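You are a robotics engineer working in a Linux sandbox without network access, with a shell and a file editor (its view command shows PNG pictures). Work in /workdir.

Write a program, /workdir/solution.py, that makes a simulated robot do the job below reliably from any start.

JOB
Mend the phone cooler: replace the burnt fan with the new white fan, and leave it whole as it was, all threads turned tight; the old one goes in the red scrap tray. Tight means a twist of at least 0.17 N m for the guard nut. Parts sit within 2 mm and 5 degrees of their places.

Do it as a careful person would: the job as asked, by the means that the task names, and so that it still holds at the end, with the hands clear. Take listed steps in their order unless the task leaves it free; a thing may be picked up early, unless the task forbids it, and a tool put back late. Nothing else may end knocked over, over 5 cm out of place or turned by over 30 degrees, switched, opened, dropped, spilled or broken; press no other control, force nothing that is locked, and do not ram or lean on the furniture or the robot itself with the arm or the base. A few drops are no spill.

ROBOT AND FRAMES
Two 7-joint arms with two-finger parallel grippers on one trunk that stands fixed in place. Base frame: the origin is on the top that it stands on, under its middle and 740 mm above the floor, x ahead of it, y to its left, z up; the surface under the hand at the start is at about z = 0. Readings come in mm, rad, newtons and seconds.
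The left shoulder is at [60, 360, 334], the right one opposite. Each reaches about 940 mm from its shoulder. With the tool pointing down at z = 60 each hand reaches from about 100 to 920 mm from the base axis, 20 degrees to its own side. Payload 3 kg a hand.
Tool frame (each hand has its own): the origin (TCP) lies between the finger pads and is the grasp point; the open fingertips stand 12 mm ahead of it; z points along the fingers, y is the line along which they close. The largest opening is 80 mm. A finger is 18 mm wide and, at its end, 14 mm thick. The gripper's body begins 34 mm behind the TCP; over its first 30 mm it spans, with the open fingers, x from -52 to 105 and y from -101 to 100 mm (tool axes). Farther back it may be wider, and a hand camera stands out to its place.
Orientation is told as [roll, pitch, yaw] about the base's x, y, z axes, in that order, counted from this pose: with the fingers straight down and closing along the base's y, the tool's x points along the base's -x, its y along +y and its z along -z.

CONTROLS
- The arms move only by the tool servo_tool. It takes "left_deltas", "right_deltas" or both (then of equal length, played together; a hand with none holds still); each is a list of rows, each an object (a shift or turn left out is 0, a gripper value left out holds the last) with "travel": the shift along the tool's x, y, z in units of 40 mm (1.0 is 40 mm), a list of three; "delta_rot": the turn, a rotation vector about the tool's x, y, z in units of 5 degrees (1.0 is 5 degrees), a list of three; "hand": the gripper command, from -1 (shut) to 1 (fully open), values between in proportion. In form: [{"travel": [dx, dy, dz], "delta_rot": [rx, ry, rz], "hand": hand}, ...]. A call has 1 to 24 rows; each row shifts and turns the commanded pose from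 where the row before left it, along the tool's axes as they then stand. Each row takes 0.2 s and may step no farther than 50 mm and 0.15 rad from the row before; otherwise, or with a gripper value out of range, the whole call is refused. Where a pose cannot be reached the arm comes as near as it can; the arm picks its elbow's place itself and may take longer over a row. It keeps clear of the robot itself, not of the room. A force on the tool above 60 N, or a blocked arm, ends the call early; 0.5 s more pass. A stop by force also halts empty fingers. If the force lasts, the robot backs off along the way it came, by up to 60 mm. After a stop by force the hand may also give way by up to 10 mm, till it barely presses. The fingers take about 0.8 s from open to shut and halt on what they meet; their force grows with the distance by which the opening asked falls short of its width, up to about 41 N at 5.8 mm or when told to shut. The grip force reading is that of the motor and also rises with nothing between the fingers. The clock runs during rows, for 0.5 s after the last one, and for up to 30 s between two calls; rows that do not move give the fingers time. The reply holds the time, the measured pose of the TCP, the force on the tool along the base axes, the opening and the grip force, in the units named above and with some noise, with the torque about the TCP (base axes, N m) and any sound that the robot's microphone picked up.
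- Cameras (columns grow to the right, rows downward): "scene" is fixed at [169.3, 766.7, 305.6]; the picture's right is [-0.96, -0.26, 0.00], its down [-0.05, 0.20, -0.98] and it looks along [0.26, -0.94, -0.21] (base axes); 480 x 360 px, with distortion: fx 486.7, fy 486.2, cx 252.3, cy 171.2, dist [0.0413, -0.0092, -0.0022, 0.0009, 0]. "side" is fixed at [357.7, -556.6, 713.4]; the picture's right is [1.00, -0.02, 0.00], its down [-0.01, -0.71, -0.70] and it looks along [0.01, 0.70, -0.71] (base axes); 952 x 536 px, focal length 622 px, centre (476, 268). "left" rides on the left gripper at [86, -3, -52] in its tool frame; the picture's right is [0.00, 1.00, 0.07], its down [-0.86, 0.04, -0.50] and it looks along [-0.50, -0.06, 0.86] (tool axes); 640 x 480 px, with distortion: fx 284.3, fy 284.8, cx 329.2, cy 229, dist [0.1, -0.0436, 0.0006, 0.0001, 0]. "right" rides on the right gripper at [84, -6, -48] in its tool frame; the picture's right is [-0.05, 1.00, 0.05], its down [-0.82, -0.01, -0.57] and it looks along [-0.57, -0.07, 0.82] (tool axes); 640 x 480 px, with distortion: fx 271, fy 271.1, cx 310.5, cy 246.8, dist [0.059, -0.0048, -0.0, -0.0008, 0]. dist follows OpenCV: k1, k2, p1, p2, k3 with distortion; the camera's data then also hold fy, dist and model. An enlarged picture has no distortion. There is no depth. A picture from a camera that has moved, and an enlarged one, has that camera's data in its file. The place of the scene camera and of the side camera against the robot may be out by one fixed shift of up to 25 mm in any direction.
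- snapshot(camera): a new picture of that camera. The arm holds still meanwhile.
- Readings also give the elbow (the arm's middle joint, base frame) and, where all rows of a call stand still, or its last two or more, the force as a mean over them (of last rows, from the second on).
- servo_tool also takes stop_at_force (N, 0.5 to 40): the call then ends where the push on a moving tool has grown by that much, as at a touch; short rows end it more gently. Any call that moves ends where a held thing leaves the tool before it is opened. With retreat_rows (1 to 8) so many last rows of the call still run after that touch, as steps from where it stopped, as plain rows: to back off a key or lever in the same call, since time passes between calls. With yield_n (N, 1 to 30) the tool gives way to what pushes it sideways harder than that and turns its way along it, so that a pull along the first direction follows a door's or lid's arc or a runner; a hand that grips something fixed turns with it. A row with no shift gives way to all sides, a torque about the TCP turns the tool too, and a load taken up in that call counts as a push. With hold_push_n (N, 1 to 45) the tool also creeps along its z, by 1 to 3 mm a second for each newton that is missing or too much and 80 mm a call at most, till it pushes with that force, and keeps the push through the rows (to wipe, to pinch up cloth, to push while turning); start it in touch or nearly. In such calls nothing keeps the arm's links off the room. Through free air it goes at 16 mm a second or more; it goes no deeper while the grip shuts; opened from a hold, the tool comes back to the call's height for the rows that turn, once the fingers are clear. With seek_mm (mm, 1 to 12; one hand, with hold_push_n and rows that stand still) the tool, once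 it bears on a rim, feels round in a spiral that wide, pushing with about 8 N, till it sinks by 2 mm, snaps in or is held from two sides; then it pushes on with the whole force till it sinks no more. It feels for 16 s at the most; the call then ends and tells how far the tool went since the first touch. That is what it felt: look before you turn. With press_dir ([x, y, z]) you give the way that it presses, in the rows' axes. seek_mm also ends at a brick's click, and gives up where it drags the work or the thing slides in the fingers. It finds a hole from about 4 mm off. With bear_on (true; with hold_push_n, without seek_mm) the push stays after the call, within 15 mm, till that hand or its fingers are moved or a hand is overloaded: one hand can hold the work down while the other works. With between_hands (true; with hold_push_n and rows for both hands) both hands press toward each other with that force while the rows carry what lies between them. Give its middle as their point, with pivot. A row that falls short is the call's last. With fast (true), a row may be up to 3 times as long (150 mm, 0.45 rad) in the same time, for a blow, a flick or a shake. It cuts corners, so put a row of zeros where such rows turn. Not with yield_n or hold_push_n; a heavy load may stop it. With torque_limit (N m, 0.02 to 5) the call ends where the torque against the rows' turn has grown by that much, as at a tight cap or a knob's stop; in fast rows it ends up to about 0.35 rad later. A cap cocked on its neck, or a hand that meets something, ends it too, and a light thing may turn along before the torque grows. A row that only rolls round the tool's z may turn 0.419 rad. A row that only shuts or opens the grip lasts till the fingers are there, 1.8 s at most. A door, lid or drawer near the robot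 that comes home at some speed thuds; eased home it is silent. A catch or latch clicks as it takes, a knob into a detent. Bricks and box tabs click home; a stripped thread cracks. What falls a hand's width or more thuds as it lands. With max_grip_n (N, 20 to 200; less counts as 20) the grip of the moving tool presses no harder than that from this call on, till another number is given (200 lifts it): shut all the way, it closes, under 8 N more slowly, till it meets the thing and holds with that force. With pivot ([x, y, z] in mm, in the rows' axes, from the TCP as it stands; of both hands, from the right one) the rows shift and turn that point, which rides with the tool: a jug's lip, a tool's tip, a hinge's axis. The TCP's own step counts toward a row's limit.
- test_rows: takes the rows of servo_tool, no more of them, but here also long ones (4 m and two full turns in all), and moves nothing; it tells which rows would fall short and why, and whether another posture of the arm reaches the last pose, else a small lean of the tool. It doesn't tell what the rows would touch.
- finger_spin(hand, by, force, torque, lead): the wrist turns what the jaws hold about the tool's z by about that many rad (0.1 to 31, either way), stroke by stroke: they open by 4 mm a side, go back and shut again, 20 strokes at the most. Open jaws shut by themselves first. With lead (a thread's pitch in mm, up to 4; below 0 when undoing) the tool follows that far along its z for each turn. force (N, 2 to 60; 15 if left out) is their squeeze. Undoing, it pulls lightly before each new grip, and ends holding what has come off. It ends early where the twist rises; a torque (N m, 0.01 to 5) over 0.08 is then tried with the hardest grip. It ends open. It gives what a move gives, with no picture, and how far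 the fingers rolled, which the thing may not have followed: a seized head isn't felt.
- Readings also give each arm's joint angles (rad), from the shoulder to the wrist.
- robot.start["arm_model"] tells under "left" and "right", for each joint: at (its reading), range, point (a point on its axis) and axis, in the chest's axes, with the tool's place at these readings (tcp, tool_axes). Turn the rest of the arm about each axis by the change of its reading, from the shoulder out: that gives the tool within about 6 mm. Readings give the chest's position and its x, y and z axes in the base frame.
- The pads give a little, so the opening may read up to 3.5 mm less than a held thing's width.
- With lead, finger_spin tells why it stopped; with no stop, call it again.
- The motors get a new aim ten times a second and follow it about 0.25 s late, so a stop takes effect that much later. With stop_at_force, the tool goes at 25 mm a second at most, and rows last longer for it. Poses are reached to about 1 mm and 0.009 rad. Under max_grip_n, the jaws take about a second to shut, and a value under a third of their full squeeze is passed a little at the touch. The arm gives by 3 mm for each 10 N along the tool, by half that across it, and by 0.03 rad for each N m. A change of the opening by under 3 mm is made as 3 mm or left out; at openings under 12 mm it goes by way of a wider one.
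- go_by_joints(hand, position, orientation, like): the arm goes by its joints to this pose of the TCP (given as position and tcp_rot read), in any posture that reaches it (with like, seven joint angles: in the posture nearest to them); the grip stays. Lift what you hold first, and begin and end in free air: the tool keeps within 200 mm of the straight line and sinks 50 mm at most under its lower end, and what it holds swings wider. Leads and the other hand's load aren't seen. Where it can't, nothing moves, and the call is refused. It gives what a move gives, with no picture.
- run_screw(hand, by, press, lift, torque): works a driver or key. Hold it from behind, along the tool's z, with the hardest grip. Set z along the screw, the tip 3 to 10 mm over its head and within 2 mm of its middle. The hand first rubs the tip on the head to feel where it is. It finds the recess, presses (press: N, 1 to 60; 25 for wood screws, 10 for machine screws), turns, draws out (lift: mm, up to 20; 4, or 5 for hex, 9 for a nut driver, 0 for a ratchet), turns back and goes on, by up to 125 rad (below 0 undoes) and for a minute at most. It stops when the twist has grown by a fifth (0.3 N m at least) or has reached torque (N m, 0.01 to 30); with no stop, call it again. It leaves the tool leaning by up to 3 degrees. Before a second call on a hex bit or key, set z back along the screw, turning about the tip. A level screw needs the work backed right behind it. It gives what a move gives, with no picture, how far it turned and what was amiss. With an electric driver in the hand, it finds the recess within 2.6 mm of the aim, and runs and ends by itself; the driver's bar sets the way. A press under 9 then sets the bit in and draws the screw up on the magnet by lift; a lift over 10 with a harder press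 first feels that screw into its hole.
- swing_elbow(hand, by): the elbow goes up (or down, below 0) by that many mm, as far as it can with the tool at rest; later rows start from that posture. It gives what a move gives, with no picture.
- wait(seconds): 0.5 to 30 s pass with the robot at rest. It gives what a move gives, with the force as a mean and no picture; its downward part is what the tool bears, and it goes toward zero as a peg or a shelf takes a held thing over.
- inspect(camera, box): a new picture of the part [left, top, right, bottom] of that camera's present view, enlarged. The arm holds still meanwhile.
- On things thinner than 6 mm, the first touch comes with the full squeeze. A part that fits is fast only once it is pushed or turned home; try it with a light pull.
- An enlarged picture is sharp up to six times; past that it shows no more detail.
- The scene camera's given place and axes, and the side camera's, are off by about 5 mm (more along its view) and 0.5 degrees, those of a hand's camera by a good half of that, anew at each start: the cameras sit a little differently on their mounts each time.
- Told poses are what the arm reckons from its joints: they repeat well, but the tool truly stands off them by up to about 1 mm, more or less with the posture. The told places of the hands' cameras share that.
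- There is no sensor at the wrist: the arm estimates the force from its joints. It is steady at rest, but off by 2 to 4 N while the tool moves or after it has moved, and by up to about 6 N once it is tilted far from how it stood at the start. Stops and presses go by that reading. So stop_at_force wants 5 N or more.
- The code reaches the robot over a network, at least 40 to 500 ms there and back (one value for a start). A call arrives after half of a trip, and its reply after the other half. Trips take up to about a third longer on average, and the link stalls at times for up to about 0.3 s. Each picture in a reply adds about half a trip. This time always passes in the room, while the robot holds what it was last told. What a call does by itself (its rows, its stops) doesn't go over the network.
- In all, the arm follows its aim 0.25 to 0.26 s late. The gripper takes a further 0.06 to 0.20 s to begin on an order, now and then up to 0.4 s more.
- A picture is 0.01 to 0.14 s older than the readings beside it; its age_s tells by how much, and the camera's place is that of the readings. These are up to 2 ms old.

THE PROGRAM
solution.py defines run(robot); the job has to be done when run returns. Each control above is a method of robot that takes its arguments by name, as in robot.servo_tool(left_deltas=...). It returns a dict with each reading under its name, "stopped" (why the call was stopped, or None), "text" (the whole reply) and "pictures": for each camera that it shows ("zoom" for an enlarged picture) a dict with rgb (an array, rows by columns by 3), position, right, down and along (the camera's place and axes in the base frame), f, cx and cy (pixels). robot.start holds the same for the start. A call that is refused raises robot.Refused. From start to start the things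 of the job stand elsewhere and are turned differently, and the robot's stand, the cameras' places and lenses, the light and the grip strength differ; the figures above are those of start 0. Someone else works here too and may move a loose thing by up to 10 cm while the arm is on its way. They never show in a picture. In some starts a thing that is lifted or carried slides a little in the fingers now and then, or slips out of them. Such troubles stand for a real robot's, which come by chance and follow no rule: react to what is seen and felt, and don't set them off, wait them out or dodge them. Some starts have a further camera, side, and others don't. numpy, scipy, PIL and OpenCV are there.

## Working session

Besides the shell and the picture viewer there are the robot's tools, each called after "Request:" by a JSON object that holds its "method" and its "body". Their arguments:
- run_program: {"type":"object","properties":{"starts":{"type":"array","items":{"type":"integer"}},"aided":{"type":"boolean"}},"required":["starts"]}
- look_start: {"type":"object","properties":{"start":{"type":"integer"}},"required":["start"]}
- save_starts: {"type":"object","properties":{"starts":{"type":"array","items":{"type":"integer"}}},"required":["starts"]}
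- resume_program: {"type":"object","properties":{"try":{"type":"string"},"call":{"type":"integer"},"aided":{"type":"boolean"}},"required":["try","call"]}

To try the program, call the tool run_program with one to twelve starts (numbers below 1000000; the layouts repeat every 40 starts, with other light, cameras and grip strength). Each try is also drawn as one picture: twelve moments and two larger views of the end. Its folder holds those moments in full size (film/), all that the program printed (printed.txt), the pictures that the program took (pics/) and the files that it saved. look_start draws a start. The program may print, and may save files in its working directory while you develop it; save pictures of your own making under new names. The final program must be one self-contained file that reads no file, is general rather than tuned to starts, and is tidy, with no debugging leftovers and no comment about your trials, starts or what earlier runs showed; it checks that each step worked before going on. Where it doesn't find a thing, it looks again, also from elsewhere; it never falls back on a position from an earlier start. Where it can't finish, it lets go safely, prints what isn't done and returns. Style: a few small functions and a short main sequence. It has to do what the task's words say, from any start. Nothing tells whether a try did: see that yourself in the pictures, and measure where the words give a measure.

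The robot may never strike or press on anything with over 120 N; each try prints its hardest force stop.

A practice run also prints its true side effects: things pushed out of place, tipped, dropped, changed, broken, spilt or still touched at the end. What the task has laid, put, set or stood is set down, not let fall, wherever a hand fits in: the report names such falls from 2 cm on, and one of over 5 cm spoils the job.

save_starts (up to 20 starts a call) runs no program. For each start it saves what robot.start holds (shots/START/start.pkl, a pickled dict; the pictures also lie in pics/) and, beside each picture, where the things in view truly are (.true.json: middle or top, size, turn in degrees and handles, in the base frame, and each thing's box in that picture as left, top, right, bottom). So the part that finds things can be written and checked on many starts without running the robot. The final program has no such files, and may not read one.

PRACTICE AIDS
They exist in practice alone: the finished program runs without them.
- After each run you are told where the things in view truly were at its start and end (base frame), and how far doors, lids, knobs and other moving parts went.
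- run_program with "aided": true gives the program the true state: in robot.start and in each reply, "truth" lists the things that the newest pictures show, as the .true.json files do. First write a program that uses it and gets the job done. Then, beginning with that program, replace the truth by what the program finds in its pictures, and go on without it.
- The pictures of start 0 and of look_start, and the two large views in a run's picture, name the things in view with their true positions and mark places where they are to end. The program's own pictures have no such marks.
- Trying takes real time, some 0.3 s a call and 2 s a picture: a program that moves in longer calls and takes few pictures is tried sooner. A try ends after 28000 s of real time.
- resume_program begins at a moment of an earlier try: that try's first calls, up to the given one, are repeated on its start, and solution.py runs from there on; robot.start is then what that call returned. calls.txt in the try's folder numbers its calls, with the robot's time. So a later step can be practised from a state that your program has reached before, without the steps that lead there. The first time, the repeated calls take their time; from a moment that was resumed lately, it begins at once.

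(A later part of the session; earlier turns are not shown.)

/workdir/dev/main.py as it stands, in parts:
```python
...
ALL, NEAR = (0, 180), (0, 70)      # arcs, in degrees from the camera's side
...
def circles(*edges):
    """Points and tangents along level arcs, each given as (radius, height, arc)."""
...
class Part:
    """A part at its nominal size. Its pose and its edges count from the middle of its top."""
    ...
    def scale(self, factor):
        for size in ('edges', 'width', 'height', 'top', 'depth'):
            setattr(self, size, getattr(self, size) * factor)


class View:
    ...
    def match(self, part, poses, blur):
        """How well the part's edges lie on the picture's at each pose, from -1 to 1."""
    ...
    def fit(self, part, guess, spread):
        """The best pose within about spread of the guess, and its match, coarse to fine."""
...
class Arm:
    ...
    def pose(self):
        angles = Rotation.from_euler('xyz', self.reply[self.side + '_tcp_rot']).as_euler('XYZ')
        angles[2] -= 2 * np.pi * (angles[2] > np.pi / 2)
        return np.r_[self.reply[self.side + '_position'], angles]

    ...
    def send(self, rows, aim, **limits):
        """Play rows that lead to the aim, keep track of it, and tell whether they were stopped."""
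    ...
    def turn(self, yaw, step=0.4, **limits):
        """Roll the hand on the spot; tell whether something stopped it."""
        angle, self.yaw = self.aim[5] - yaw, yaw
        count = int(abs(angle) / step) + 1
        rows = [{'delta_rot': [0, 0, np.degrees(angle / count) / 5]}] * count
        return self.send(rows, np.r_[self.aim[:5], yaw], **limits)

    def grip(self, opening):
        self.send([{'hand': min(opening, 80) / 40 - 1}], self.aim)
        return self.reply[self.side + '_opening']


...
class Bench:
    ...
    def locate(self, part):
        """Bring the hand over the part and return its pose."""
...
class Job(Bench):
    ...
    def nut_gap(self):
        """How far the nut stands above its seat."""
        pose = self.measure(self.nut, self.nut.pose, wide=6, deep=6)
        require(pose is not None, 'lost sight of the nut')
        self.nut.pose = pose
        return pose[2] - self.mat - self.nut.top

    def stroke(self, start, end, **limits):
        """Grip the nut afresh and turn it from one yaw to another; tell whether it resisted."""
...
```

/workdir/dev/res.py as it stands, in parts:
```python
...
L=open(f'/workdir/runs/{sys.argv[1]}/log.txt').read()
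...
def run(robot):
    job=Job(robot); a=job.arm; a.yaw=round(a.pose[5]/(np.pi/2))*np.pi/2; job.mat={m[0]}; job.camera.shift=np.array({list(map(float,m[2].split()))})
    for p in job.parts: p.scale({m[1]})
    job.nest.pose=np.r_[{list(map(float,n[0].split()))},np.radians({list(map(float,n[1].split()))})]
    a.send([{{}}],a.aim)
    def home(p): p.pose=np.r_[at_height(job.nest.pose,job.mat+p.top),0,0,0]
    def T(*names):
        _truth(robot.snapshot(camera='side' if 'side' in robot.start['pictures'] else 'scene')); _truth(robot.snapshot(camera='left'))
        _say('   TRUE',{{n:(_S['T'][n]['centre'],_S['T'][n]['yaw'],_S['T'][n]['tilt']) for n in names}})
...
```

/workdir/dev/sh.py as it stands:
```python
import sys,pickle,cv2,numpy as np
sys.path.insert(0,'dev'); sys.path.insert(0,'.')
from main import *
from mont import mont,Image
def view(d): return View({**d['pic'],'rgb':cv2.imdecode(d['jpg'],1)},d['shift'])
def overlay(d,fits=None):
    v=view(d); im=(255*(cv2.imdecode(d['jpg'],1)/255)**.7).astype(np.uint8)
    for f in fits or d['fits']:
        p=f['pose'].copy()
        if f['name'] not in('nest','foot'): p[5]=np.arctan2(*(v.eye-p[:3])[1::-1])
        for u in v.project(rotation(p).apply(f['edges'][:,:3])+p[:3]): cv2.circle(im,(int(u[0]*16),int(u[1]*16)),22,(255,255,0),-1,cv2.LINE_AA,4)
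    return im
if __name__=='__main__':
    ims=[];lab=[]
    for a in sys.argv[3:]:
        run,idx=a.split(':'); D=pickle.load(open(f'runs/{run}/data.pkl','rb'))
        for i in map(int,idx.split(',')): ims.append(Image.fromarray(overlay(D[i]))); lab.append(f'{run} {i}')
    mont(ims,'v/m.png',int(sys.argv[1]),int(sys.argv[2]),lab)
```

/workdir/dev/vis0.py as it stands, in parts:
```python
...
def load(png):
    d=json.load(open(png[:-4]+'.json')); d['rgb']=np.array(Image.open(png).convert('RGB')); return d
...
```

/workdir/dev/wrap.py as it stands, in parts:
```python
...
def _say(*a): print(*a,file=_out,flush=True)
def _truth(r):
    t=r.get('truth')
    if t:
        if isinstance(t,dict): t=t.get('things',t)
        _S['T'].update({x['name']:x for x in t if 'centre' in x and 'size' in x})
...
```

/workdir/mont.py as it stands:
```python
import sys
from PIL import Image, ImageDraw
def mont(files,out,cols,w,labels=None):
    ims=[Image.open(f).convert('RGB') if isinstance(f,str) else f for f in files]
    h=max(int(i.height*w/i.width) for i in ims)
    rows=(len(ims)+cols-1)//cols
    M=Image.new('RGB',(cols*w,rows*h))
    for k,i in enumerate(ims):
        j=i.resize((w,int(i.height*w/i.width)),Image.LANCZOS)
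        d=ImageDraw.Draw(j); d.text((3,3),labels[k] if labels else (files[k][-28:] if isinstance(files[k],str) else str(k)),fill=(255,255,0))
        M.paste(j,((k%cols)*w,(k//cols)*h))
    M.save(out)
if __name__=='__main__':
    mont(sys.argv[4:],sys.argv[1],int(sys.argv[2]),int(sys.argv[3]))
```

```bash
cd /workdir && ./lg 030_start18 "STEP remove_cover" 14 230; echo ----; ./lg 030_start5 "STEP nest_cooler" 12 170;  ./lg 030_start5 "STEP remove_cover" 8 230; ./lg 030_start5 "STEP fit_cover" 12 170; echo ----; ./lg 030_start13 "STEP remove_cover" 8 230; ./lg 030_start13 "STEP fit_cover" 20 170
```

```text
STEP remove_cover t 241.2
 [36] cover [369.8 54.8 42.3] [-0.2 -0.1 0. ] sc 0.62 rel [ 0.3 0.1 -46.8] err [-0.2 -0.2 0.3] tt0
 t252.9 [369.6 54.4 26.7] yaw -0 off [-0.2 -0.3 -0. ] op 59.1 
 [37] cover [268.3 -17.6 88.4] [-0.1 -0.1 0. ] sc 0.54 rel [ 0.4 0.5 15.6] err [0.3 0.4 0.4] tt0
 t267.3 [268.2 -19. 20.7] yaw -0 off [ 0.6 -0.5 6.3] op 59.1 F8 row 5 FORCE 
 [38] burnt fan [370.2 55.1 30.8] [-0.3 -0.5 0. ] sc 0.36 rel [ 0.1 0.2 -58.5] err [ 0.2 0.1 -0.2] tt0
 -> True mat 4.0 u 1.033 shift [ 0.5 4.5 -1. ] {'sinkh': ([370, 55, 18.0], -94, 0), 'shroudf': ([371, 51, 87.0], -94, 4), 'guardf': ([370, 50, 103.0], -94, 4), 'footc': ([370, 55, 27.0], -94, 0)}
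STEP scrap_fan t 273.7
 [40] burnt fan [370.3 55.3 30.7] [-0.3 -0.3 0. ] sc 0.34 rel [ 0.5 0.2 -58.4] err [ 0.3 0.3 -0.3] tt0
 t294.2 [370.4 55.5 36.6] yaw -0 off [0.1 0.2 0.1] op 59.1 
 TROUBLE missed the burnt fan
 [42] burnt fan [370.7 54.2 30.5] [-0.3 -0.8 0. ] sc 0.34 rel [ 0.4 -0.8 -57.5] err [ 0.7 0.2 -0.5] tt0
 t317.4 [370.6 53.9 36.1] yaw -0 off [ 0. -0.3 -0.2] op 59.7 
 TROUBLE missed the burnt fan
----
STEP nest_cooler t 57.7
 [12] cover [266.8 153.2 39.6] [-0.1 -0. 0. ] sc 0.59 rel [ -0. -0.6 -47.8] err [-0.2 0.2 -0.4] tt0
 [13] foot [266.8 153.2 39.6] [ -0.1 -0. 105.4] sc 0.24 rel [ -0. -0.5 -47.8] 
 [14] nut [265.9 153.1 53.1] [ 0.1 -0.3 0. ] sc 0.65 rel [ -0.9 -0.6 -34.3] err [-0.1 0.1 0.1] tt0
 t69.1 [265.4 152.5 55.7] yaw -0 off [-0.4 -0.6 -0.2] op 23.2 
 t72.6 [278.3 71.9 70.3] yaw -11 off [-5.1 32.8 0.6] op 0.0 row 6 the held thing left the tool 
 TROUBLE the arm was stopped: stopped in row 6 (left hand): the held thing left the tool; the commanded pose is now the measured one
 [15] cover [264. 161.5 45.4] [1.9 1. 0. ] sc 0.12 rel [ -2.2 8.5 -42.7] err [-12. 77.5 0.4] tt0
 [17] cover [279.1 84.3 29. ] [ 5.6 -2.5 0. ] sc 0.45 rel [ -21. 24.9 -301.4] err [ 3.1 0.3 -16. ] tt0
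 [18] cover [276.6 84.8 44.9] [-0.1 -0. 0. ] sc 0.58 rel [ -0.9 -1.5 -43. ] err [ 0.6 0.8 -0.1] tt0
 [19] foot [276.6 84.8 44.9] [-0.1 -0. 95.9] sc 0.19 rel [ -0.9 -1.5 -43. ] 
 [20] nut [276.7 84.9 58. ] [ 0.1 -0.3 0. ] sc 0.63 rel [ 0.2 -0. -29.9] err [-0.3 0.9 -0. ] tt0
STEP remove_cover t 265.1
 [51] cover [283.9 39.3 39.8] [-0.2 0. 0. ] sc 0.56 rel [ 0.6 1.1 -47. ] err [-0.1 0.3 -0.2] tt0
 t274.8 [283.7 39.7 25.4] yaw 0 off [-0.2 0.4 0.6] op 58.1 
 [52] cover [256.7 -86. 84.2] [0. 0. 0.] sc 0.50 rel [ 0.4 -0.4 13.9] err [ 0.7 -0. -0.8] tt0
 t287.4 [255.4 -85.9 19.2] yaw 0 off [-0.2 -0.3 5.5] op 58.1 F8 row 4 FORCE 
 [53] burnt fan [284.3 39. 28. ] [-0.1 -0.1 0. ] sc 0.46 rel [ 1.3 -0.5 -59.8] err [ 0.3 1. -1. ] tt0
 -> True mat 2.1 u 1.014 shift [-3.2 0.8 1.5] {'sinkh': ([284, 38, 16.0], -90, 0), 'shroudf': ([256, -86, 14.0], -87, 0), 'guardf': ([255, -87, 30.0], -87, 0), 'footc': ([284, 39, 25.0], -90, 0)}
STEP scrap_fan t 292.5
STEP fit_cover t 381.2
 [69] cover [255.9 -86.2 33.3] [ 0. -0. 0.] sc 0.55 rel [ 0.8 -0.6 -52.8] err [ 0.9 0.8 -0.7] tt0
 t391.5 [255.8 -85.8 18.4] yaw 0 off [-0.2 0.4 0.2] op 58.1 
 [70] white fan [284.2 38.4 28.3] [-0.1 0.1 0. ] sc 0.41 rel [-40.2 0.2 -42.4] err [ 0.2 0.4 -0.7] tt0
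 [71] cover [284.1 38.9 85.9] [-0.1 0. 0. ] sc 0.51 rel [ 0. -0.2 15.2] err [ 0.1 0.9 -0.1] tt0
 t406.7 [283.7 38.8 24.5] yaw 0 off [-0.1 -0.1 6. ] op 58.1 F8 row 2 FORCE 
 [72] cover [287.1 40.9 15.4] [-3.7 -2.6 0. ] sc 0.22 rel [ 3.6 1.6 -71.3] err [ 4.1 0.9 -89.6] tt2
 [74] cover [289.3 37.9 -14.4] [ -3. -12.3 0. ] sc 0.39 rel [ -10.1 -21.4 -344. ] err [ -10.7 -22.1 -361.4] tt2
 [75] cover [286.6 40.1 14.5] [-5.3 -4.5 0. ] sc 0.21 rel [ 2.7 -2. -72.1] err [ 4.6 -4.9 -89.5] tt2
 [77] cover [290.4 38.2 -15.3] [-4.5 -6.8 0. ] sc 0.39 rel [ -9.7 -21.4 -345. ] err [ -7.6 -24.8 -361.3] tt1
 [78] cover [288.1 40.3 13.5] [-5.5 -4.8 0. ] sc 0.24 rel [ 1.9 -2.6 -73.4] err [ 5.1 -7.7 -90.5] tt1
 [80] cover [294.7 36.7 -31.4] [-1.4 -7.2 0. ] sc 0.41 rel [ -5.2 -23. -361.1] err [ -2.3 -28.3 -377.4] tt1
----
STEP remove_cover t 241.9
 [37] cover [277.8 -29. 40.2] [-0. -0. 0.] sc 0.61 rel [ 0.7 0.2 -47.3] err [-0.2 -0. -0.8] tt0
 t253.4 [278.1 -29.2 25.3] yaw 0 off [ 0.2 -0.1 0. ] op 57.6 
 [38] cover [ 227.9 -145.6 85.4] [-0. 0.2 0. ] sc 0.55 rel [-0.2 0.2 15.1] err [-0.1 0.4 -0.6] tt0
 t267.6 [ 228.6 -146.2 19.1] yaw -0 off [ 0.4 -0. 6.1] op 57.6 F8 row 4 FORCE 
 [39] burnt fan [277.8 -29.6 28.9] [-0.1 0. 0. ] sc 0.49 rel [ 0.3 -0.1 -59. ] err [ 0.8 0.4 -0.1] tt0
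 -> True mat 2.8 u 1.009 shift [ 0.9 1. -2.7] {'shroudf': ([228, -142, 15.0], -91, 0), 'guardf': ([228, -145, 30.0], -91, 0), 'footc': ([278, -29, 26.0], -92, 0), 'sinkh': ([277, -30, 17.0], -92, 0)}
STEP scrap_fan t 273.5
STEP fit_cover t 377.0
 [54] cover [ 228.3 -145.2 34. ] [-0. 0. 0.] sc 0.58 rel [ -0.6 0.7 -53. ] err [ 0.3 -0.2 -1. ] tt0
 t389.4 [ 228.7 -145.7 19.4] yaw 0 off [ 0.4 -0.4 0.3] op 57.6 
 [55] white fan [277. -29.3 28.9] [ 0.1 -0. 0. ] sc 0.44 rel [-40. -0.2 -41.7] err [-0. 0.7 -0.1] tt0
 [56] cover [277.5 -31.9 85.2] [0. 0.1 0. ] sc 0.53 rel [ 0.1 -2.8 14.8] err [ 0.5 0.1 -0.8] tt0
 t403.6 [278.1 -27. 44.8] yaw 0 off [ 0.9 -0.6 21.6] op 57.6 F8 row 15 FORCE 
 TROUBLE the cover does not go over the post
 t404.6 [277.1 -26.6 44.6] yaw 0 off [-0.3 -0.1 -0.2] op 57.6 
 [57] cover [208. 79.4 85.6] [-0. 0.2 0. ] sc 0.53 rel [-0.2 -2.7 14.6] err [ 0. 0.4 -0.4] tt0
 t418.2 [208.8 85. 19.3] yaw 0 off [0.6 0.3 5.9] op 57.6 F8 row 3 FORCE 
 [58] cover [208.2 82.2 34.2] [0.1 0.1 0. ] sc 0.57 rel [ 0. -2.5 -53.9] err [ 0.2 0.2 -0.8] tt0
 t435.6 [208.6 82.6 19.6] yaw 0 off [0.4 0.3 0.3] op 57.6 
 [59] white fan [277.1 -29. 29.1] [-0.1 -0.1 0. ] sc 0.43 rel [-40.4 -0.4 -41.5] err [0.1 1. 0.1] tt0
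 [60] cover [277.1 -30.6 85.4] [0.1 0.1 0. ] sc 0.53 rel [-0.1 -1.7 14.9] err [ 0.1 0.4 -0.6] tt0
 t450.6 [278. -27.8 36.4] yaw -0 off [ 0.5 -0.4 13.3] op 57.6 F8 row 19 FORCE 
 [61] cover [277.1 -28.8 40.1] [-0. -0. 0.] sc 0.59 rel [ -0.6 -1.4 -47.5] err [ 0.1 0.2 -0.9] tt0
 t462.1 [276.7 -29.4 52.8] yaw -0 off [-0.4 -0.6 12.4] op 44.5 F22 row 13 FORCE 
 [62] cover [276.6 -28.9 40.2] [0.1 0.1 0. ] sc 0.61 rel [ -0. -0.4 -46.6] err [-0.4 0.1 -0.8] tt0
 -> True mat 2.8 u 1.009 shift [ 0.9 1. -2.7] {'shroudf': ([276, -29, 21.0], -94, 0), 'guardf': ([277, -29, 37.0], -82, 0), 'footc': ([277, -29, 26.0], -93, 0), 'sinkh': 
STEP fit_nut t 464.2
```

```bash
cd /workdir && ./lg 030_start16 "STEP fit_fan" 24 150; echo ----; ./lg 030_start1 "STEP tighten_nut" 200 150 | grep -B14 -A12 TROUBLE | cut -c1-130
```

```text
STEP fit_fan t 291.9
 [43] heat sink [292.1 -23.3 24.6] [0. 0. 0.] sc 0.33 rel [ 0. -1. -67.7] err [ 0.1 -0.3 -0.4] tt0
 [45] white fan [ 271.9 -213.2 15.5] [-0. -0.1 0. ] sc 0.61 rel [ -28.3 -273.1 -315.2] err [-0.1 -0.2 -1.5] tt0
 [46] white fan [ 271.6 -213.2 17. ] [ 0.4 -0.1 0. ] sc 0.60 rel [ 4.3 -13.7 -74.4] err [-0.4 -0.2 -0. ] tt0
 [47] white fan [ 271.8 -213.3 16.8] [ 0.2 -0. 0. ] sc 0.60 rel [ 0.6 -0.1 -75.2] err [-0.2 -0.3 -0.2] tt0
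 t321.9 [ 272.2 -212.8 22.8] yaw -0 off [0.3 0.4 0.1] op 0.0 
 TROUBLE missed the white fan
 [48] white fan [ 287.4 -212.8 9.1] [ -1.3 -11.2 0. ] sc 0.05 rel [ 15.4 0.3 -82.7] err [94.4 13.2 -7.9] tt0
 [50] white fan [ 192.9 -225.6 15.3] [-0.1 -0. 0. ] sc 0.59 rel [-107.2 -285.6 -315.3] err [-0.1 0.4 -1.7] tt0
 t342.5 [ 193.3 -212.4 321.5] yaw -0 off [ -0.7 -0.4 229.2] op 8.1 
 [51] white fan [ 192.9 -225.2 16.7] [ 0. -0.1 0. ] sc 0.59 rel [ -0.4 -12.8 -304.9] err [-0.1 0.8 -0.3] tt0
 t345.1 [ 193.3 -212.4 321.6] yaw -0 off [ 0.4 12.8 0.1] op 8.1 
 t346.0 [ 193.3 -212.4 321.6] yaw -0 off [ 0.4 12.8 229.3] op 8.1 
 [52] white fan [ 192.9 -225.2 16.4] [-0. -0.1 0. ] sc 0.59 rel [ -0.4 -12.8 -305.2] err [-0.1 0.8 -0.6] tt0
 t351.0 [ 193.3 -212.4 321.6] yaw -0 off [ 0.4 12.8 284.9] op 61.6 
 t351.9 [ 193.5 -212.4 320.6] yaw -0 off [ 0.6 4.1 94.8] op 61.6 F8 
 t352.8 [ 193.5 -212.4 320.6] yaw -0 off [ 0.6 8.2 190.6] op 61.6 F8 
 t353.8 [ 193.5 -212.4 320.6] yaw -0 off [ 0.6 12.3 286.3] op 61.6 F8 
 t354.7 [ 193.5 -212.4 320.6] yaw -0 off [ 0.6 12.8 298.3] op 61.6 F8 
 t356.2 [ 193.4 -212.4 320.6] yaw -0 off [0.4 0. 0. ] op 0.0 
 TROUBLE missed the white fan
 t360.1 [ 193.5 -212.4 320.6] yaw -0 off [ 0.6 12.8 0. ] op 8.1 
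 t361.0 [ 193.5 -212.3 320.6] yaw -0 off [ 0.6 12.9 228.3] op 8.1 
 [53] white fan [ 193. -225.4 16.4] [ 0.2 -0.2 0. ] sc 0.59 rel [ -0.5 -13.1 -304.2] err [-0. 0.6 -0.6] tt0
----
 [79] nut [255.5 39.2 65.4] [ 0.5 -0.1 0. ] sc 0.59 rel [ 0.3 -0.7 -2.7] err [-1.5 -0.8 -0.6] tt0
 t643.0 [255.6 39.2 68.1] yaw 0 off [-0.1 -0.4 0.1] op 23.9 
 [80] nut [254.9 39. 64.7] [ 0.3 -0. 0. ] sc 0.59 rel [-0.9 -0.4 -3.9] err [-1.1 -0. -0.3] tt0
 t656.8 [255.8 39.5 67.6] yaw 0 off [ 0. -0.1 0.3] op 23.9 
 [81] nut [255.6 39.2 64.4] [ 0.5 -0.1 0. ] sc 0.60 rel [-0. 0.2 -2.6] err [-1.4 -0.8 -0.6] tt0
 t670.2 [255.6 39. 67. ] yaw -0 off [-0.1 -0.5 0.1] op 23.9 
 t671.8 [255.7 40. 66.9] yaw -32 off [ 0. 0.6 -0.1] op 23.9 {'torque_limit': 0.22} row 5 the torque grew by the amount asked 
 [82] nut [255.7 39.2 64.3] [ 0.4 -0.1 0. ] sc 0.60 rel [ 0.1 -1. -2.3] err [-1.3 -0.8 -0.7] tt0
 t680.0 [256. 39. 66.6] yaw 0 off [ 0.3 -0.7 -0.2] op 24.1 
 t684.6 [256. 39.8 66.8] yaw -27 off [0.2 0.2 0. ] op 24.1 {'torque_limit': 0.3} row 12 the torque grew by the amount asked 
 [83] nut [255.3 39.4 64.2] [0.3 0. 0. ] sc 0.58 rel [-0.9 -0.5 -3. ] err [-1.7 -0.6 -0.8] tt0
 t692.8 [256.2 40. 67.2] yaw -0 off [0.4 0.3 0.4] op 23.9 
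 t697.1 [256.3 39.8 67.1] yaw -31 off [0.4 0.1 0.2] op 23.9 {'torque_limit': 0.3} row 12 the torque grew by the amount asked 
 [84] nut [255.7 39.4 63.9] [ 0.5 -0.3 0. ] sc 0.58 rel [-0.6 -0.5 -3. ] err [-1.3 -0.6 -0.1] tt0
 TROUBLE the nut jams above its seat
 [85] nut [255.5 39.6 64.1] [ 0.6 -0.3 0. ] sc 0.61 rel [ -0.8 -0.3 -31.1] err [-1.5 -0.4 0.1] tt0
 t712.1 [254.9 39.3 66.9] yaw -0 off [-0.7 -0.3 0.2] op 23.9 
 [86] nut [254.7 39.3 63.6] [ 0.3 -0.1 0. ] sc 0.60 rel [-0.7 -0.3 -2.9] err [-1.3 -0.7 -0.4] tt0
 t727.3 [255.4 39.6 66.5] yaw 0 off [-0.3 -0. 0.3] op 23.9 
 t729.0 [255.5 39.5 66.5] yaw -28 off [-0.1 -0.1 0.2] op 23.9 {'torque_limit': 0.22} row 3 the torque grew by the amount asked 
 [87] nut [254.6 39.4 63.6] [ 0.4 -0.1 0. ] sc 0.56 rel [-0.9 -0.6 -2.5] err [-1.4 -0.6 -0.4] tt0
 t737.4 [255.5 40. 66. ] yaw 0 off [-0.2 0.3 -0.1] op 23.9 
 [88] nut [255.4 39.3 63.3] [ 0.4 -0. 0. ] sc 0.57 rel [-0.5 -0.5 -3.2] err [-1.6 -0.7 -0.7] tt0
 t752.3 [255.7 39.2 66.1] yaw -0 off [ 0. -0.2 0.2] op 24.1 
 [89] nut [254.9 39.1 62.7] [ 0.4 -0. 0. ] sc 0.59 rel [-0.5 -0.1 -3.6] err [-1.1 -0.9 -0.3] tt0
 t768.0 [255.4 39.2 65.4] yaw 0 off [-0.3 -0.4 0.1] op 23.9 
 t769.2 [255.5 39.6 65.4] yaw -9 off [-0.2 0.1 0.1] op 23.9 {'torque_limit': 0.22} row 3 the torque grew by the amount asked 
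```

```bash
cd /workdir && grep -E " (67[5-9]|680)\.[0-9] s" runs/030_start1/calls.txt; tail -14 runs/030_start1/log.txt | sed 's/  */ /g' | cut -c1-140; python dev/res.py 030_start1 <<'E'
home(job.nut); job.nut.pose[2]+=2
def tz():
    a.send([{}]*4,a.aim); return a.reply['left_ft_torque'][2]
a.grip(job.nut.width+12); a.turn(0); job.nut_gap()
for rep in range(2):
    a.turn(0); L=[tz()]
    for k in range(1,16): a.turn(-.1*k,step=.06); L.append(tz())
    _say('free',L)
for rep in range(4):
    a.turn(0); t0=tz(); s=a.turn(-1.1,step=.05,torque_limit=.3); _say('free limit',s,t0,tz(),np.degrees(a.pose[5]))
for rep in range(12):
    a.turn(0); job.nut_gap(); L=[]
    for k in range(3):
        job.stroke(-.5*k,-.5*k-.5,step=.1); t1=tz(); a.grip(job.nut.width+8); t2=tz(); L.append((t1,t2,round(t1-t2,2)))
        if abs(t1-t2)>.3: break
    _say('held/open',L)
    if abs(t1-t2)>.3: break
E
```

```text
474 675.1 s servo_tool
475 675.3 s inspect
476 676.7 s servo_tool
477 677.8 s servo_tool
478 678.8 s servo_tool
479 680.0 s servo_tool
 t859.5 [256.1 39.5 64.7] yaw -0 off [ 0.3 -0.1 0.1] F[1.1, -0.8, -0.6] Tz -0.18 op 23.6 
 [98] nut [255.2 39.5 62. ] [ 0.1 -0.2 0. ] sc 0.54 rel [-0.4 0.4 -2.4] err [-0.8 -0.5 -0. ] tt0
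 t874.9 [255.2 40.2 64.5] yaw -0 off [-0.5 0.7 -0. ] F[-0.1, -0.6, -1.4] Tz -0.29 op 23.6 
 t876.0 [255.4 39.8 64.5] yaw -3 off [-0.2 0.2 -0. ] F[-0.4, -0.6, -1.5] Tz -0.52 op 23.6 {'torque_limit': 0.22} row 2 the torque grew by th
 [99] nut [255.6 39.2 61.9] [ 0.5 -0.3 0. ] sc 0.58 rel [ 0.2 -0.6 -2.5] err [-1.4 -0.8 -0.1] tt0
 t884.0 [255.4 39.8 64.3] yaw 0 off [-0.3 0.2 -0.1] F[-0.3, -0.8, -0.5] Tz -0.34 op 23.6 
 t885.4 [255.6 39.9 64.3] yaw -5 off [-0. 0.2 -0.1] F[0.5, -1.3, -0.2] Tz -0.36 op 23.6 {'torque_limit': 0.3} row 4 the torque grew by the a
 [100] nut [255.6 39.4 61.8] [ 0.3 -0.3 0. ] sc 0.55 rel [ 0.2 -0.5 -2.4] err [-1.4 -0.6 -0.2] tt0
 t893.5 [255.4 39.9 64.2] yaw -0 off [-0.3 0.2 -0.1] F[0.3, -0.8, 0.3] Tz -0.2 op 23.9 
 t895.2 [255.5 40. 64.2] yaw -8 off [-0.2 0.3 -0.1] F[1.1, -0.8, -0.2] Tz -0.22 op 23.9 {'torque_limit': 0.3} row 4 the torque grew by the a
 [101] nut [255.4 39.4 61.8] [ 0.2 -0.2 0. ] sc 0.58 rel [-0. -0.6 -2.2] err [-1.6 -0.6 -0.2] tt0
 -> True mat 10.7 u 1.046 shift [-1.3 0.2 2.5] {'sinkh': ([257.0, 40.0, 25.0], -97.0, 0), 'shroudf': ([257.0, 40.0, 29.0], -95.0, 0), 'guard
STEP return_cooler t 898.5
 -> True mat 10.7 u 1.046 shift [-1.3 0.2 2.5] {'sinkh': ([257.0, 40.0, 25.0], -97.0, 0), 'shroudf': ([257.0, 40.0, 29.0], -95.0, 0), 'guard
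```

Request:
{"method": "resume_program", "body": {"try": "030_start1", "call": 474, "aided": true}}

```text
start 1: the program ran to its end; ended at 1204 s after 375 calls; force stops 0; side effects: none; picture: runs/031_start1/film.png
truly, at the start (base frame, mm): heat sink middle [257.0, 40.0, 25.0], turned -95.0 degrees; white fan middle [238.0, -175.0, 16.0], turned 85.0 degrees; fan shroud middle [257.0, 40.0, 29.0], turned -95.0 degrees; fan guard middle [257.0, 40.0, 46.0], turned -95.0 degrees; guard nut middle [257.0, 40.0, 56.0], turned -95.0 degrees; burnt fan middle [257.0, 40.0, 34.0], turned -95.0 degrees; red scrap tray top [272.0, 250.0, 15.0], turned -79.0 degrees; phone cooler leaflet middle [513.0, 107.0, 131.0], turned -95.0 degrees; red scrap tray middle [272.0, 250.0, 25.0], turned -79.0 degrees; parts bin middle [443.0, -417.0, 56.0], turned -86.0 degrees; cooler foot middle [257.0, 40.0, 35.0], turned -95.0 degrees; repair pallet middle [225.0, 43.0, 8.0], turned -95.0 degrees
truly, at the end (base frame, mm): heat sink middle [257.0, 40.0, 25.0], turned -102.0 degrees; white fan middle [257.0, 40.0, 34.0], turned 79.0 degrees; fan shroud middle [257.0, 40.0, 29.0], turned -101.0 degrees; fan guard middle [257.0, 40.0, 45.0], turned -102.0 degrees; guard nut middle [257.0, 40.0, 56.0], turned 174.0 degrees; burnt fan middle [274.0, 251.0, 20.0], turned -93.0 degrees; red scrap tray top [272.0, 250.0, 15.0], turned -79.0 degrees; cooler foot middle [257.0, 40.0, 35.0], turned -97.0 degrees; repair pallet middle [225.0, 43.0, 8.0], turned -95.0 degrees; red scrap tray middle [272.0, 250.0, 25.0], turned -79.0 degrees; phone cooler leaflet middle [513.0, 107.0, 131.0], turned -95.0 degrees; parts bin middle [460.0, -602.0, 56.0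], turned -95.0 degrees; parts bin middle [443.0, -417.0, 56.0], turned -86.0 degrees
```

```bash
cd /workdir && R=$(ls runs | tail -1); ./lg $R . 70 190 | grep -v "^ t"
```

```text
 [1] nut [256. 39.7 64. ] [ 0.5 -0.1 0. ] sc 0.58 rel [ 0.4 -0.3 -2.6] err [-1. -0.3 -1. ] tt0
free [-0.45, -0.19, -0.39, -0.28, -0.32, -0.16, -0.33, -0.23, -0.22, -0.31, -0.45, -0.39, -0.2, -0.31, -0.35, -0.22]
free [-0.26, -0.22, -0.33, -0.29, -0.2, -0.52, -0.34, -0.26, -0.17, -0.2, -0.32, -0.25, -0.22, -0.31, -0.55, -0.3]
free limit True -0.37 -0.3 -47.499142757921355
free limit False 0.06 -0.22 -63.02571854703828
free limit False -0.28 -0.15 -63.02500136161206
free limit False -0.28 -0.55 -63.02530537415315
 [2] nut [255.7 39.4 64.2] [ 0.5 -0.1 0. ] sc 0.58 rel [ 0.5 0.2 -3. ] err [-1.3 -0.6 -0.8] tt0
held/open [(-0.2, -0.19, -0.01), (-0.23, -0.22, -0.01), (-0.3, -0.31, 0.01)]
 [3] nut [255.2 40.2 64.2] [ 0.2 -0. 0. ] sc 0.57 rel [-0.6 0.8 -2.3] err [-1.8 0.2 0.2] tt0
held/open [(-0.2, -0.2, 0.0), (-0.23, -0.22, -0.01), (-0.26, -0.26, 0.0)]
 [4] nut [255. 39.6 63.7] [ 0.3 -0. 0. ] sc 0.56 rel [-0.7 -0.3 -3.4] err [-1. -0.4 -0.3] tt0
held/open [(-0.2, -0.2, 0.0), (-0.29, -0.16, -0.13), (-0.23, -0.22, -0.01)]
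 [5] nut [255.4 39.7 63.3] [ 0.4 -0.3 0. ] sc 0.57 rel [-0.1 -0.1 -2.6] err [-0.6 -0.3 -0.7] tt0
held/open [(-0.17, -0.3, 0.13), (-0.4, -0.4, 0.0), (-0.28, -0.28, 0.0)]
 [6] nut [255.1 39.5 62.8] [ 0.5 -0.1 0. ] sc 0.55 rel [-0.4 -0.6 -2.7] err [-0.9 -0.5 -1.2] tt0
held/open [(-0.32, -0.33, 0.01), (-0.18, -0.17, -0.01), (-0.37, -0.37, 0.0)]
 [7] nut [255.4 39.4 63. ] [ 0.3 -0.1 0. ] sc 0.56 rel [ 0.3 -0.6 -2.7] err [-1.6 -0.6 0. ] tt0
held/open [(-0.39, -0.4, 0.01), (-0.35, -0.34, -0.01), (-0.48, -0.44, -0.04)]
 [8] nut [255.2 38.8 62.8] [ 0.3 -0. 0. ] sc 0.56 rel [-0.3 -1. -2.4] err [-1.8 -0.2 -0.2] tt0
held/open [(-0.03, -0.1, 0.07), (-0.36, -0.36, 0.0), (-0.19, -0.26, 0.07)]
 [9] nut [255.6 39.5 62.1] [ 0.4 -0.3 0. ] sc 0.57 rel [-0.1 0.3 -3.4] err [-1.4 -0.5 -0.9] tt0
held/open [(-0.32, -0.32, 0.0), (-0.22, -0.21, -0.01), (-0.3, -0.3, 0.0)]
 [10] nut [255.3 39.3 62.2] [ 0.2 -0.2 0. ] sc 0.55 rel [-0.7 -0.7 -2.1] err [-1.7 -0.7 -0.8] tt0
held/open [(-0.18, -0.17, -0.01), (-0.35, -0.35, 0.0), (-0.37, -0.38, 0.01)]
 [11] nut [255.4 39.4 62. ] [0.6 0.1 0. ] sc 0.55 rel [-0.7 0. -2.6] err [-1.6 -0.6 -0. ] tt0
held/open [(-0.32, -0.34, 0.02), (0.05, 0.04, 0.01), (-0.35, -0.39, 0.04)]
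 [12] nut [255.3 39.3 61.7] [ 0.2 -0.1 0. ] sc 0.55 rel [-0.2 -0.6 -2.3] err [-1.7 -0.7 -0.3] tt0
held/open [(0.05, -0.11, 0.16), (0.1, -0.32, 0.42)]
```

```bash
cd /workdir && python dev/res.py 030_start36 <<'E'
home(job.nut); job.locate(job.nut)
def tz():
    a.send([{}]*3,a.aim); return a.reply['left_ft_torque'][2]
for ang in (.05,.1,.1,.15,.15,.15,.2,.2,.2,.2,.3,.3,.6,1.5,3,.2,.2):
    job.stroke(0,-ang,step=.06 if ang<1 else .15); t0=a.reply['left_ft_torque'][2]; t1=tz(); g=a.reply['left_gripper_force']; a.grip(job.nut.width+8); t2=tz()
    _truth(robot.snapshot(camera='left')); Y=_S['T']
    _say('held/open',ang,(t0,t1,t2,round(t1-t2,2)),g,Y['guard nut']['yaw']-Y['cooler foot']['yaw'],Y['cooler foot']['yaw'])
E
```

```text
(no output)
```

Request:
{"method": "resume_program", "body": {"try": "030_start36", "call": 467, "aided": true}}

```text
start 36: the program ran to its end; ended at 877 s after 157 calls; force stops 0; side effects: none; picture: runs/032_start36/film.png
truly, at the start (base frame, mm): heat sink middle [258.0, 47.0, 23.0], turned -96.0 degrees; white fan middle [262.0, -144.0, 14.0], turned -131.0 degrees; fan shroud middle [258.0, 47.0, 27.0], turned -96.0 degrees; fan guard middle [258.0, 47.0, 43.0], turned -96.0 degrees; guard nut middle [258.0, 47.0, 53.0], turned 151.0 degrees; burnt fan middle [258.0, 47.0, 31.0], turned -96.0 degrees; red scrap tray top [283.0, 262.0, 13.0], turned 58.0 degrees; phone cooler leaflet middle [466.0, -5.0, 130.0], turned -98.0 degrees; cooler foot middle [258.0, 47.0, 32.0], turned -96.0 degrees; red scrap tray middle [283.0, 262.0, 24.0], turned 58.0 degrees; repair pallet middle [227.0, 50.0, 6.0], turned -96.0 degrees; parts bin middle [451.0, -388.0, 60.0], turned -88.0 degrees
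truly, at the end (base frame, mm): heat sink middle [257.0, 46.0, 23.0], turned -97.0 degrees; white fan middle [257.0, 46.0, 31.0], turned -133.0 degrees; fan shroud middle [257.0, 46.0, 27.0], turned -99.0 degrees; fan guard middle [257.0, 46.0, 42.0], turned -101.0 degrees; guard nut middle [257.0, 46.0, 52.0], turned -147.0 degrees; burnt fan middle [283.0, 260.0, 18.0], turned -94.0 degrees; red scrap tray top [283.0, 262.0, 13.0], turned 58.0 degrees; cooler foot middle [257.0, 46.0, 32.0], turned -98.0 degrees; repair pallet middle [227.0, 50.0, 6.0], turned -96.0 degrees; phone cooler leaflet middle [466.0, -5.0, 130.0], turned -98.0 degrees; red scrap tray middle [283.0, 262.0, 24.0], turned 58.0 degrees; parts bin middle [412.0, -589.0, 60.0], turned -96.0 degrees; parts bin middle [451.0, -388.0, 60.0], turned -88.0 degrees
```

```bash
cd /workdir && R=$(ls runs | tail -1); ./lg $R . 70 190 | grep -E "held|heard"; sed -i 's/^    job=Job(robot); a=job.arm/    job=Job(robot); a=job.arm/' solution.py; sed -n '/^    home(job.nut)/,/held\/open/p' solution.py | cut -c5- > /tmp/body; python dev/res.py 030_start1 < /tmp/body
```

```text
held/open 0.05 (0.05, 0.03, 0.06, -0.03) 41.5 -17.0 -98.0
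held/open 0.1 (-0.05, -0.05, -0.05, 0.0) 42.0 -17.0 -98.0
held/open 0.1 (0.04, 0.03, 0.03, 0.0) 42.2 -17.0 -98.0
held/open 0.15 (0.05, 0.03, -0.05, 0.08) 41.8 -18.0 -98.0
held/open 0.15 (0.05, 0.04, -0.03, 0.07) 41.8 -18.0 -98.0
held/open 0.15 (0.15, 0.12, 0.04, 0.08) 41.8 -18.0 -98.0
held/open 0.2 (0.21, 0.12, 0.04, 0.08) 41.7 -18.0 -98.0
held/open 0.2 (0.17, 0.11, 0.02, 0.09) 41.6 -19.0 -98.0
held/open 0.2 (0.12, 0.05, -0.02, 0.07) 41.4 -19.0 -98.0
held/open 0.2 (0.19, 0.15, 0.06, 0.09) 41.9 -19.0 -98.0
held/open 0.3 (0.25, 0.13, 0.03, 0.1) 41.7 -22.0 -98.0
held/open 0.3 (0.24, 0.12, -0.02, 0.14) 42.5 -23.0 -98.0
held/open 0.6 (0.46, 0.23, 0.05, 0.18) 42.1 -37.0 -98.0
held/open 1.5 (0.04, -0.03, -0.14, 0.11) 41.8 -47.0 -98.0
held/open 3 (0.08, -0.01, -0.16, 0.15) 42.3 -49.0 -98.0
held/open 0.2 (0.03, 0.01, -0.03, 0.04) 42.1 -49.0 -98.0
held/open 0.2 (0.27, 0.27, 0.09, 0.18) 42.1 -49.0 -98.0
```

Request:
{"method": "resume_program", "body": {"try": "030_start1", "call": 645, "aided": true}}

```text
start 1: the program ran to its end; ended at 1094 s after 157 calls; force stops 0; side effects: none; picture: runs/033_start1/film.png
truly, at the start (base frame, mm): heat sink middle [257.0, 40.0, 25.0], turned -95.0 degrees; white fan middle [238.0, -175.0, 16.0], turned 85.0 degrees; fan shroud middle [257.0, 40.0, 29.0], turned -95.0 degrees; fan guard middle [257.0, 40.0, 46.0], turned -95.0 degrees; guard nut middle [257.0, 40.0, 56.0], turned -95.0 degrees; burnt fan middle [257.0, 40.0, 34.0], turned -95.0 degrees; red scrap tray top [272.0, 250.0, 15.0], turned -79.0 degrees; phone cooler leaflet middle [513.0, 107.0, 131.0], turned -95.0 degrees; red scrap tray middle [272.0, 250.0, 25.0], turned -79.0 degrees; parts bin middle [443.0, -417.0, 56.0], turned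 -86.0 degrees; cooler foot middle [257.0, 40.0, 35.0], turned -95.0 degrees; repair pallet middle [225.0, 43.0, 8.0], turned -95.0 degrees
truly, at the end (base frame, mm): heat sink middle [257.0, 40.0, 25.0], turned -98.0 degrees; white fan middle [257.0, 40.0, 34.0], turned 83.0 degrees; fan shroud middle [256.0, 40.0, 29.0], turned -99.0 degrees; fan guard middle [256.0, 40.0, 45.0], turned -101.0 degrees; guard nut middle [256.0, 40.0, 56.0], turned 109.0 degrees; burnt fan middle [274.0, 251.0, 20.0], turned -93.0 degrees; red scrap tray top [273.0, 250.0, 15.0], turned -79.0 degrees; cooler foot middle [256.0, 40.0, 35.0], turned -98.0 degrees; repair pallet middle [225.0, 43.0, 8.0], turned -96.0 degrees; red scrap tray middle [273.0, 250.0, 25.0], turned -79.0 degrees; phone cooler leaflet middle [513.0, 107.0, 131.0], turned -95.0 degrees; parts bin middle [460.0, -602.0, 56.0], turned -95.0 degrees; parts bin middle [443.0, -417.0, 56.0], turned -86.0 degrees
```

```bash
cd /workdir && R=$(ls runs | tail -1); ./lg $R . 70 190 | grep -E "held|heard"
```

```text
held/open 0.05 (-0.14, -0.26, -0.43, 0.17) 44.1 -56.0 -97.0
held/open 0.1 (-0.05, -0.25, -0.38, 0.13) 44.4 -61.0 -97.0
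held/open 0.1 (-0.11, -0.23, -0.38, 0.15) 44.3 -66.0 -97.0
held/open 0.15 (0.09, -0.1, -0.27, 0.17) 43.8 -73.0 -97.0
held/open 0.15 (0.09, -0.06, -0.24, 0.18) 44.0 -80.0 -97.0
held/open 0.15 (0.21, 0, -0.23, 0.23) 44.7 271.0 -97.0
held/open 0.2 (0.29, 0.06, -0.2, 0.26) 44.0 261.0 -97.0
held/open 0.2 (0.33, -0.01, -0.4, 0.39) 44.2 250.0 -97.0
held/open 0.2 (0.13, -0.06, -0.42, 0.36) 43.9 247.0 -97.0
held/open 0.2 (0.32, 0.02, -0.38, 0.4) 44.3 238.0 -97.0
held/open 0.3 (0.45, 0.12, -0.38, 0.5) 44.0 222.0 -97.0
held/open 0.3 (0.63, 0.19, -0.36, 0.55) 43.5 219.0 -97.0
held/open 0.6 (0.43, 0.13, -0.34, 0.47) 44.2 209.0 -97.0
held/open 1.5 (0.43, 0.12, -0.42, 0.54) 43.9 207.0 -98.0
held/open 3 (0.5, 0.41, -0.26, 0.67) 44.6 207.0 -98.0
held/open 0.2 (0.42, 0.39, -0.44, 0.83) 44.0 207.0 -98.0
held/open 0.2 (0.58, 0.57, -0.21, 0.78) 44.2 207.0 -98.0
```

```bash
cd /workdir && python - <<'E'
import sys,glob,pickle; sys.path.insert(0,'dev')
from sh import *
np.set_printoptions(precision=2,suppress=True,linewidth=200)
out=[]
for r in sorted(glob.glob('runs/02[0458]*/data.pkl')):
    D=pickle.load(open(r,'rb'))
    for i,d in enumerate(D):
        for f in d['fits']:
            if f['name']=='cover' and f['pose'][2]-d['hand'][2]>-3 and f['score']>.3:
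                hem=Part('hem',circles((29,-30.3,NEAR)),58,31,37); hem.scale(f['width']/58)
                out.append(f"{r[5:-9]}:{i} {view(d).match(hem,f['pose'][None],2)[0]:.2f}")
print(out)
for r,i,u,top in(('028_start1',43,1.049,(256.4,39.3,10.6)),('028_start2',46,1.052,(350.5,-2.5,7.2))):
    d=pickle.load(open(f'runs/{r}/data.pkl','rb'))[i]; v=view(d); g=np.r_[top[:2],top[2]+29*u,0,0,0]
    for e in ([(29,-.7,ALL),(28.3,0,ALL),(29,-22.3,NEAR)],):
        p=Part('s',circles(*e),58,23,29); p.scale(u); pose,sc=v.fit(p,g,[3,3,0,0,0,0]); print(pose-g,sc)
    for z in (0,-.7,-1.3,-2):
        rs=np.arange(19.5,22.6,.25); S=[]
        for arc in(NEAR,(110,180)):
            q=[]
            for rr in rs: p=Part('s',circles((rr,z,arc)),58,23,29); p.scale(u); q.append(v.match(p,pose[None],1.2)[0])
            S.append((rs[np.argmax(q)],max(q)))
        print(z,np.array(S).ravel())
    zs=np.arange(-24,.1,.25); q=[]
    for z in zs: p=Part('s',circles((29,z,NEAR)),58,23,29); p.scale(u); q.append(v.match(p,pose[None],1.2)[0])
    print([(z,round(float(s),2)) for z,s in zip(zs.tolist(),q) if s>.25])
E
```

```text
Traceback (most recent call last):
  File "<stdin>", line 8, in <module>
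KeyError: 'fits'
```

```bash
cd /workdir && python - <<'E'
import sys,glob,pickle; sys.path.insert(0,'dev')
from sh import *
np.set_printoptions(precision=2,suppress=True,linewidth=200)
out=[]
for r in sorted(glob.glob('runs/02[458]*/data.pkl')):
    D=pickle.load(open(r,'rb'))
    for i,d in enumerate(D):
        for f in d['fits']:
            if f['name']=='cover' and f['pose'][2]-d['hand'][2]>-3 and f['score']>.3:
                hem=Part('hem',circles((29,-30.3,NEAR)),58,31,37); hem.scale(f['width']/58)
                out.append(f"{r[5:-9].replace('start','')} {view(d).match(hem,f['pose'][None],2)[0]:.2f}")
print(out)
for r,i,u,top in(('028_start1',43,1.049,(256.4,39.3,10.6)),('028_start2',46,1.052,(350.5,-2.5,7.2))):
    d=pickle.load(open(f'runs/{r}/data.pkl','rb'))[i]; v=view(d); g=np.r_[top[:2],top[2]+29*u,0,0,0]
    for e in ([(29,-.7,ALL),(28.3,0,ALL),(29,-22.3,NEAR)],):
        p=Part('s',circles(*e),58,23,29); p.scale(u); pose,sc=v.fit(p,g,[3,3,0,0,0,0]); print(pose-g,sc)
    for z in (0,-.7,-1.3,-2):
        rs=np.arange(19.5,22.6,.25); S=[]
        for arc in(NEAR,(110,180)):
            q=[]
            for rr in rs: p=Part('s',circles((rr,z,arc)),58,23,29); p.scale(u); q.append(v.match(p,pose[None],1.2)[0])
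            S.append((rs[np.argmax(q)],max(q)))
        print(z,np.array(S).ravel())
    zs=np.arange(-24,.1,.25); q=[]
    for z in zs: p=Part('s',circles((29,z,NEAR)),58,23,29); p.scale(u); q.append(v.match(p,pose[None],1.2)[0])
    print([(z,round(float(s),2)) for z,s in zip(zs.tolist(),q) if s>.25])
E
```

```text
['024_12 0.78', '024_12 0.67', '024_4 0.77', '024_4 0.73', '024_9 0.75', '024_9 0.58', '025_0 0.77', '025_0 0.64', '025_1 0.79', '025_13 0.73', '025_2 -0.09', '025_2 -0.08', '025_2 -0.08', '025_4 0.76', '025_4 0.73', '025_6 0.65', '025_6 0.71', '028_1 0.09', '028_13 0.73', '028_14 0.56', '028_2 -0.04', '028_36 0.74', '028_5 0.62']
[ 0.25 -0.4   0.    0.    0.    0.  ] 0.5235441
0 [20.75  0.7  21.25  0.68]
-0.7 [20.5   0.76 20.    0.76]
-1.3 [20.25  0.7  20.5   0.77]
-2 [20.    0.56 21.    0.77]
[(-24.0, 0.36), (-23.75, 0.39), (-23.5, 0.43), (-23.25, 0.49), (-23.0, 0.57), (-22.75, 0.65), (-22.5, 0.68), (-22.25, 0.63), (-22.0, 0.52), (-21.75, 0.38), (-21.5, 0.25), (-11.25, 0.34), (-11.0, 0.35), (-10.75, 0.28), (-3.25, 0.32), (-3.0, 0.46), (-2.75, 0.57), (-2.5, 0.57), (-2.25, 0.41), (-2.0, 0.26), (-1.75, 0.38), (-1.5, 0.4), (-1.25, 0.32), (-1.0, 0.45), (-0.75, 0.64), (-0.5, 0.67), (-0.25, 0.57), (0.0, 0.43)]
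[-0.12 -0.02  0.    0.    0.    0.  ] 0.5543185
0 [20.75  0.61 21.    0.77]
-0.7 [20.5   0.65 19.75  0.68]
-1.3 [20.    0.66 20.25  0.72]
-2 [19.75  0.56 21.    0.7 ]
[(-24.0, 0.34), (-23.75, 0.36), (-23.5, 0.42), (-23.25, 0.48), (-23.0, 0.57), (-22.75, 0.68), (-22.5, 0.74), (-22.25, 0.7), (-22.0, 0.6), (-21.75, 0.47), (-21.5, 0.37), (-21.25, 0.3), (-18.5, 0.27), (-18.25, 0.26), (-11.0, 0.29), (-10.75, 0.3), (-3.0, 0.31), (-2.75, 0.44), (-2.5, 0.53), (-2.25, 0.48), (-2.0, 0.3), (-1.75, 0.34), (-1.5, 0.45), (-1.25, 0.4), (-1.0, 0.34), (-0.75, 0.48), (-0.5, 0.58), (-0.25, 0.54), (0.0, 0.43)]
```

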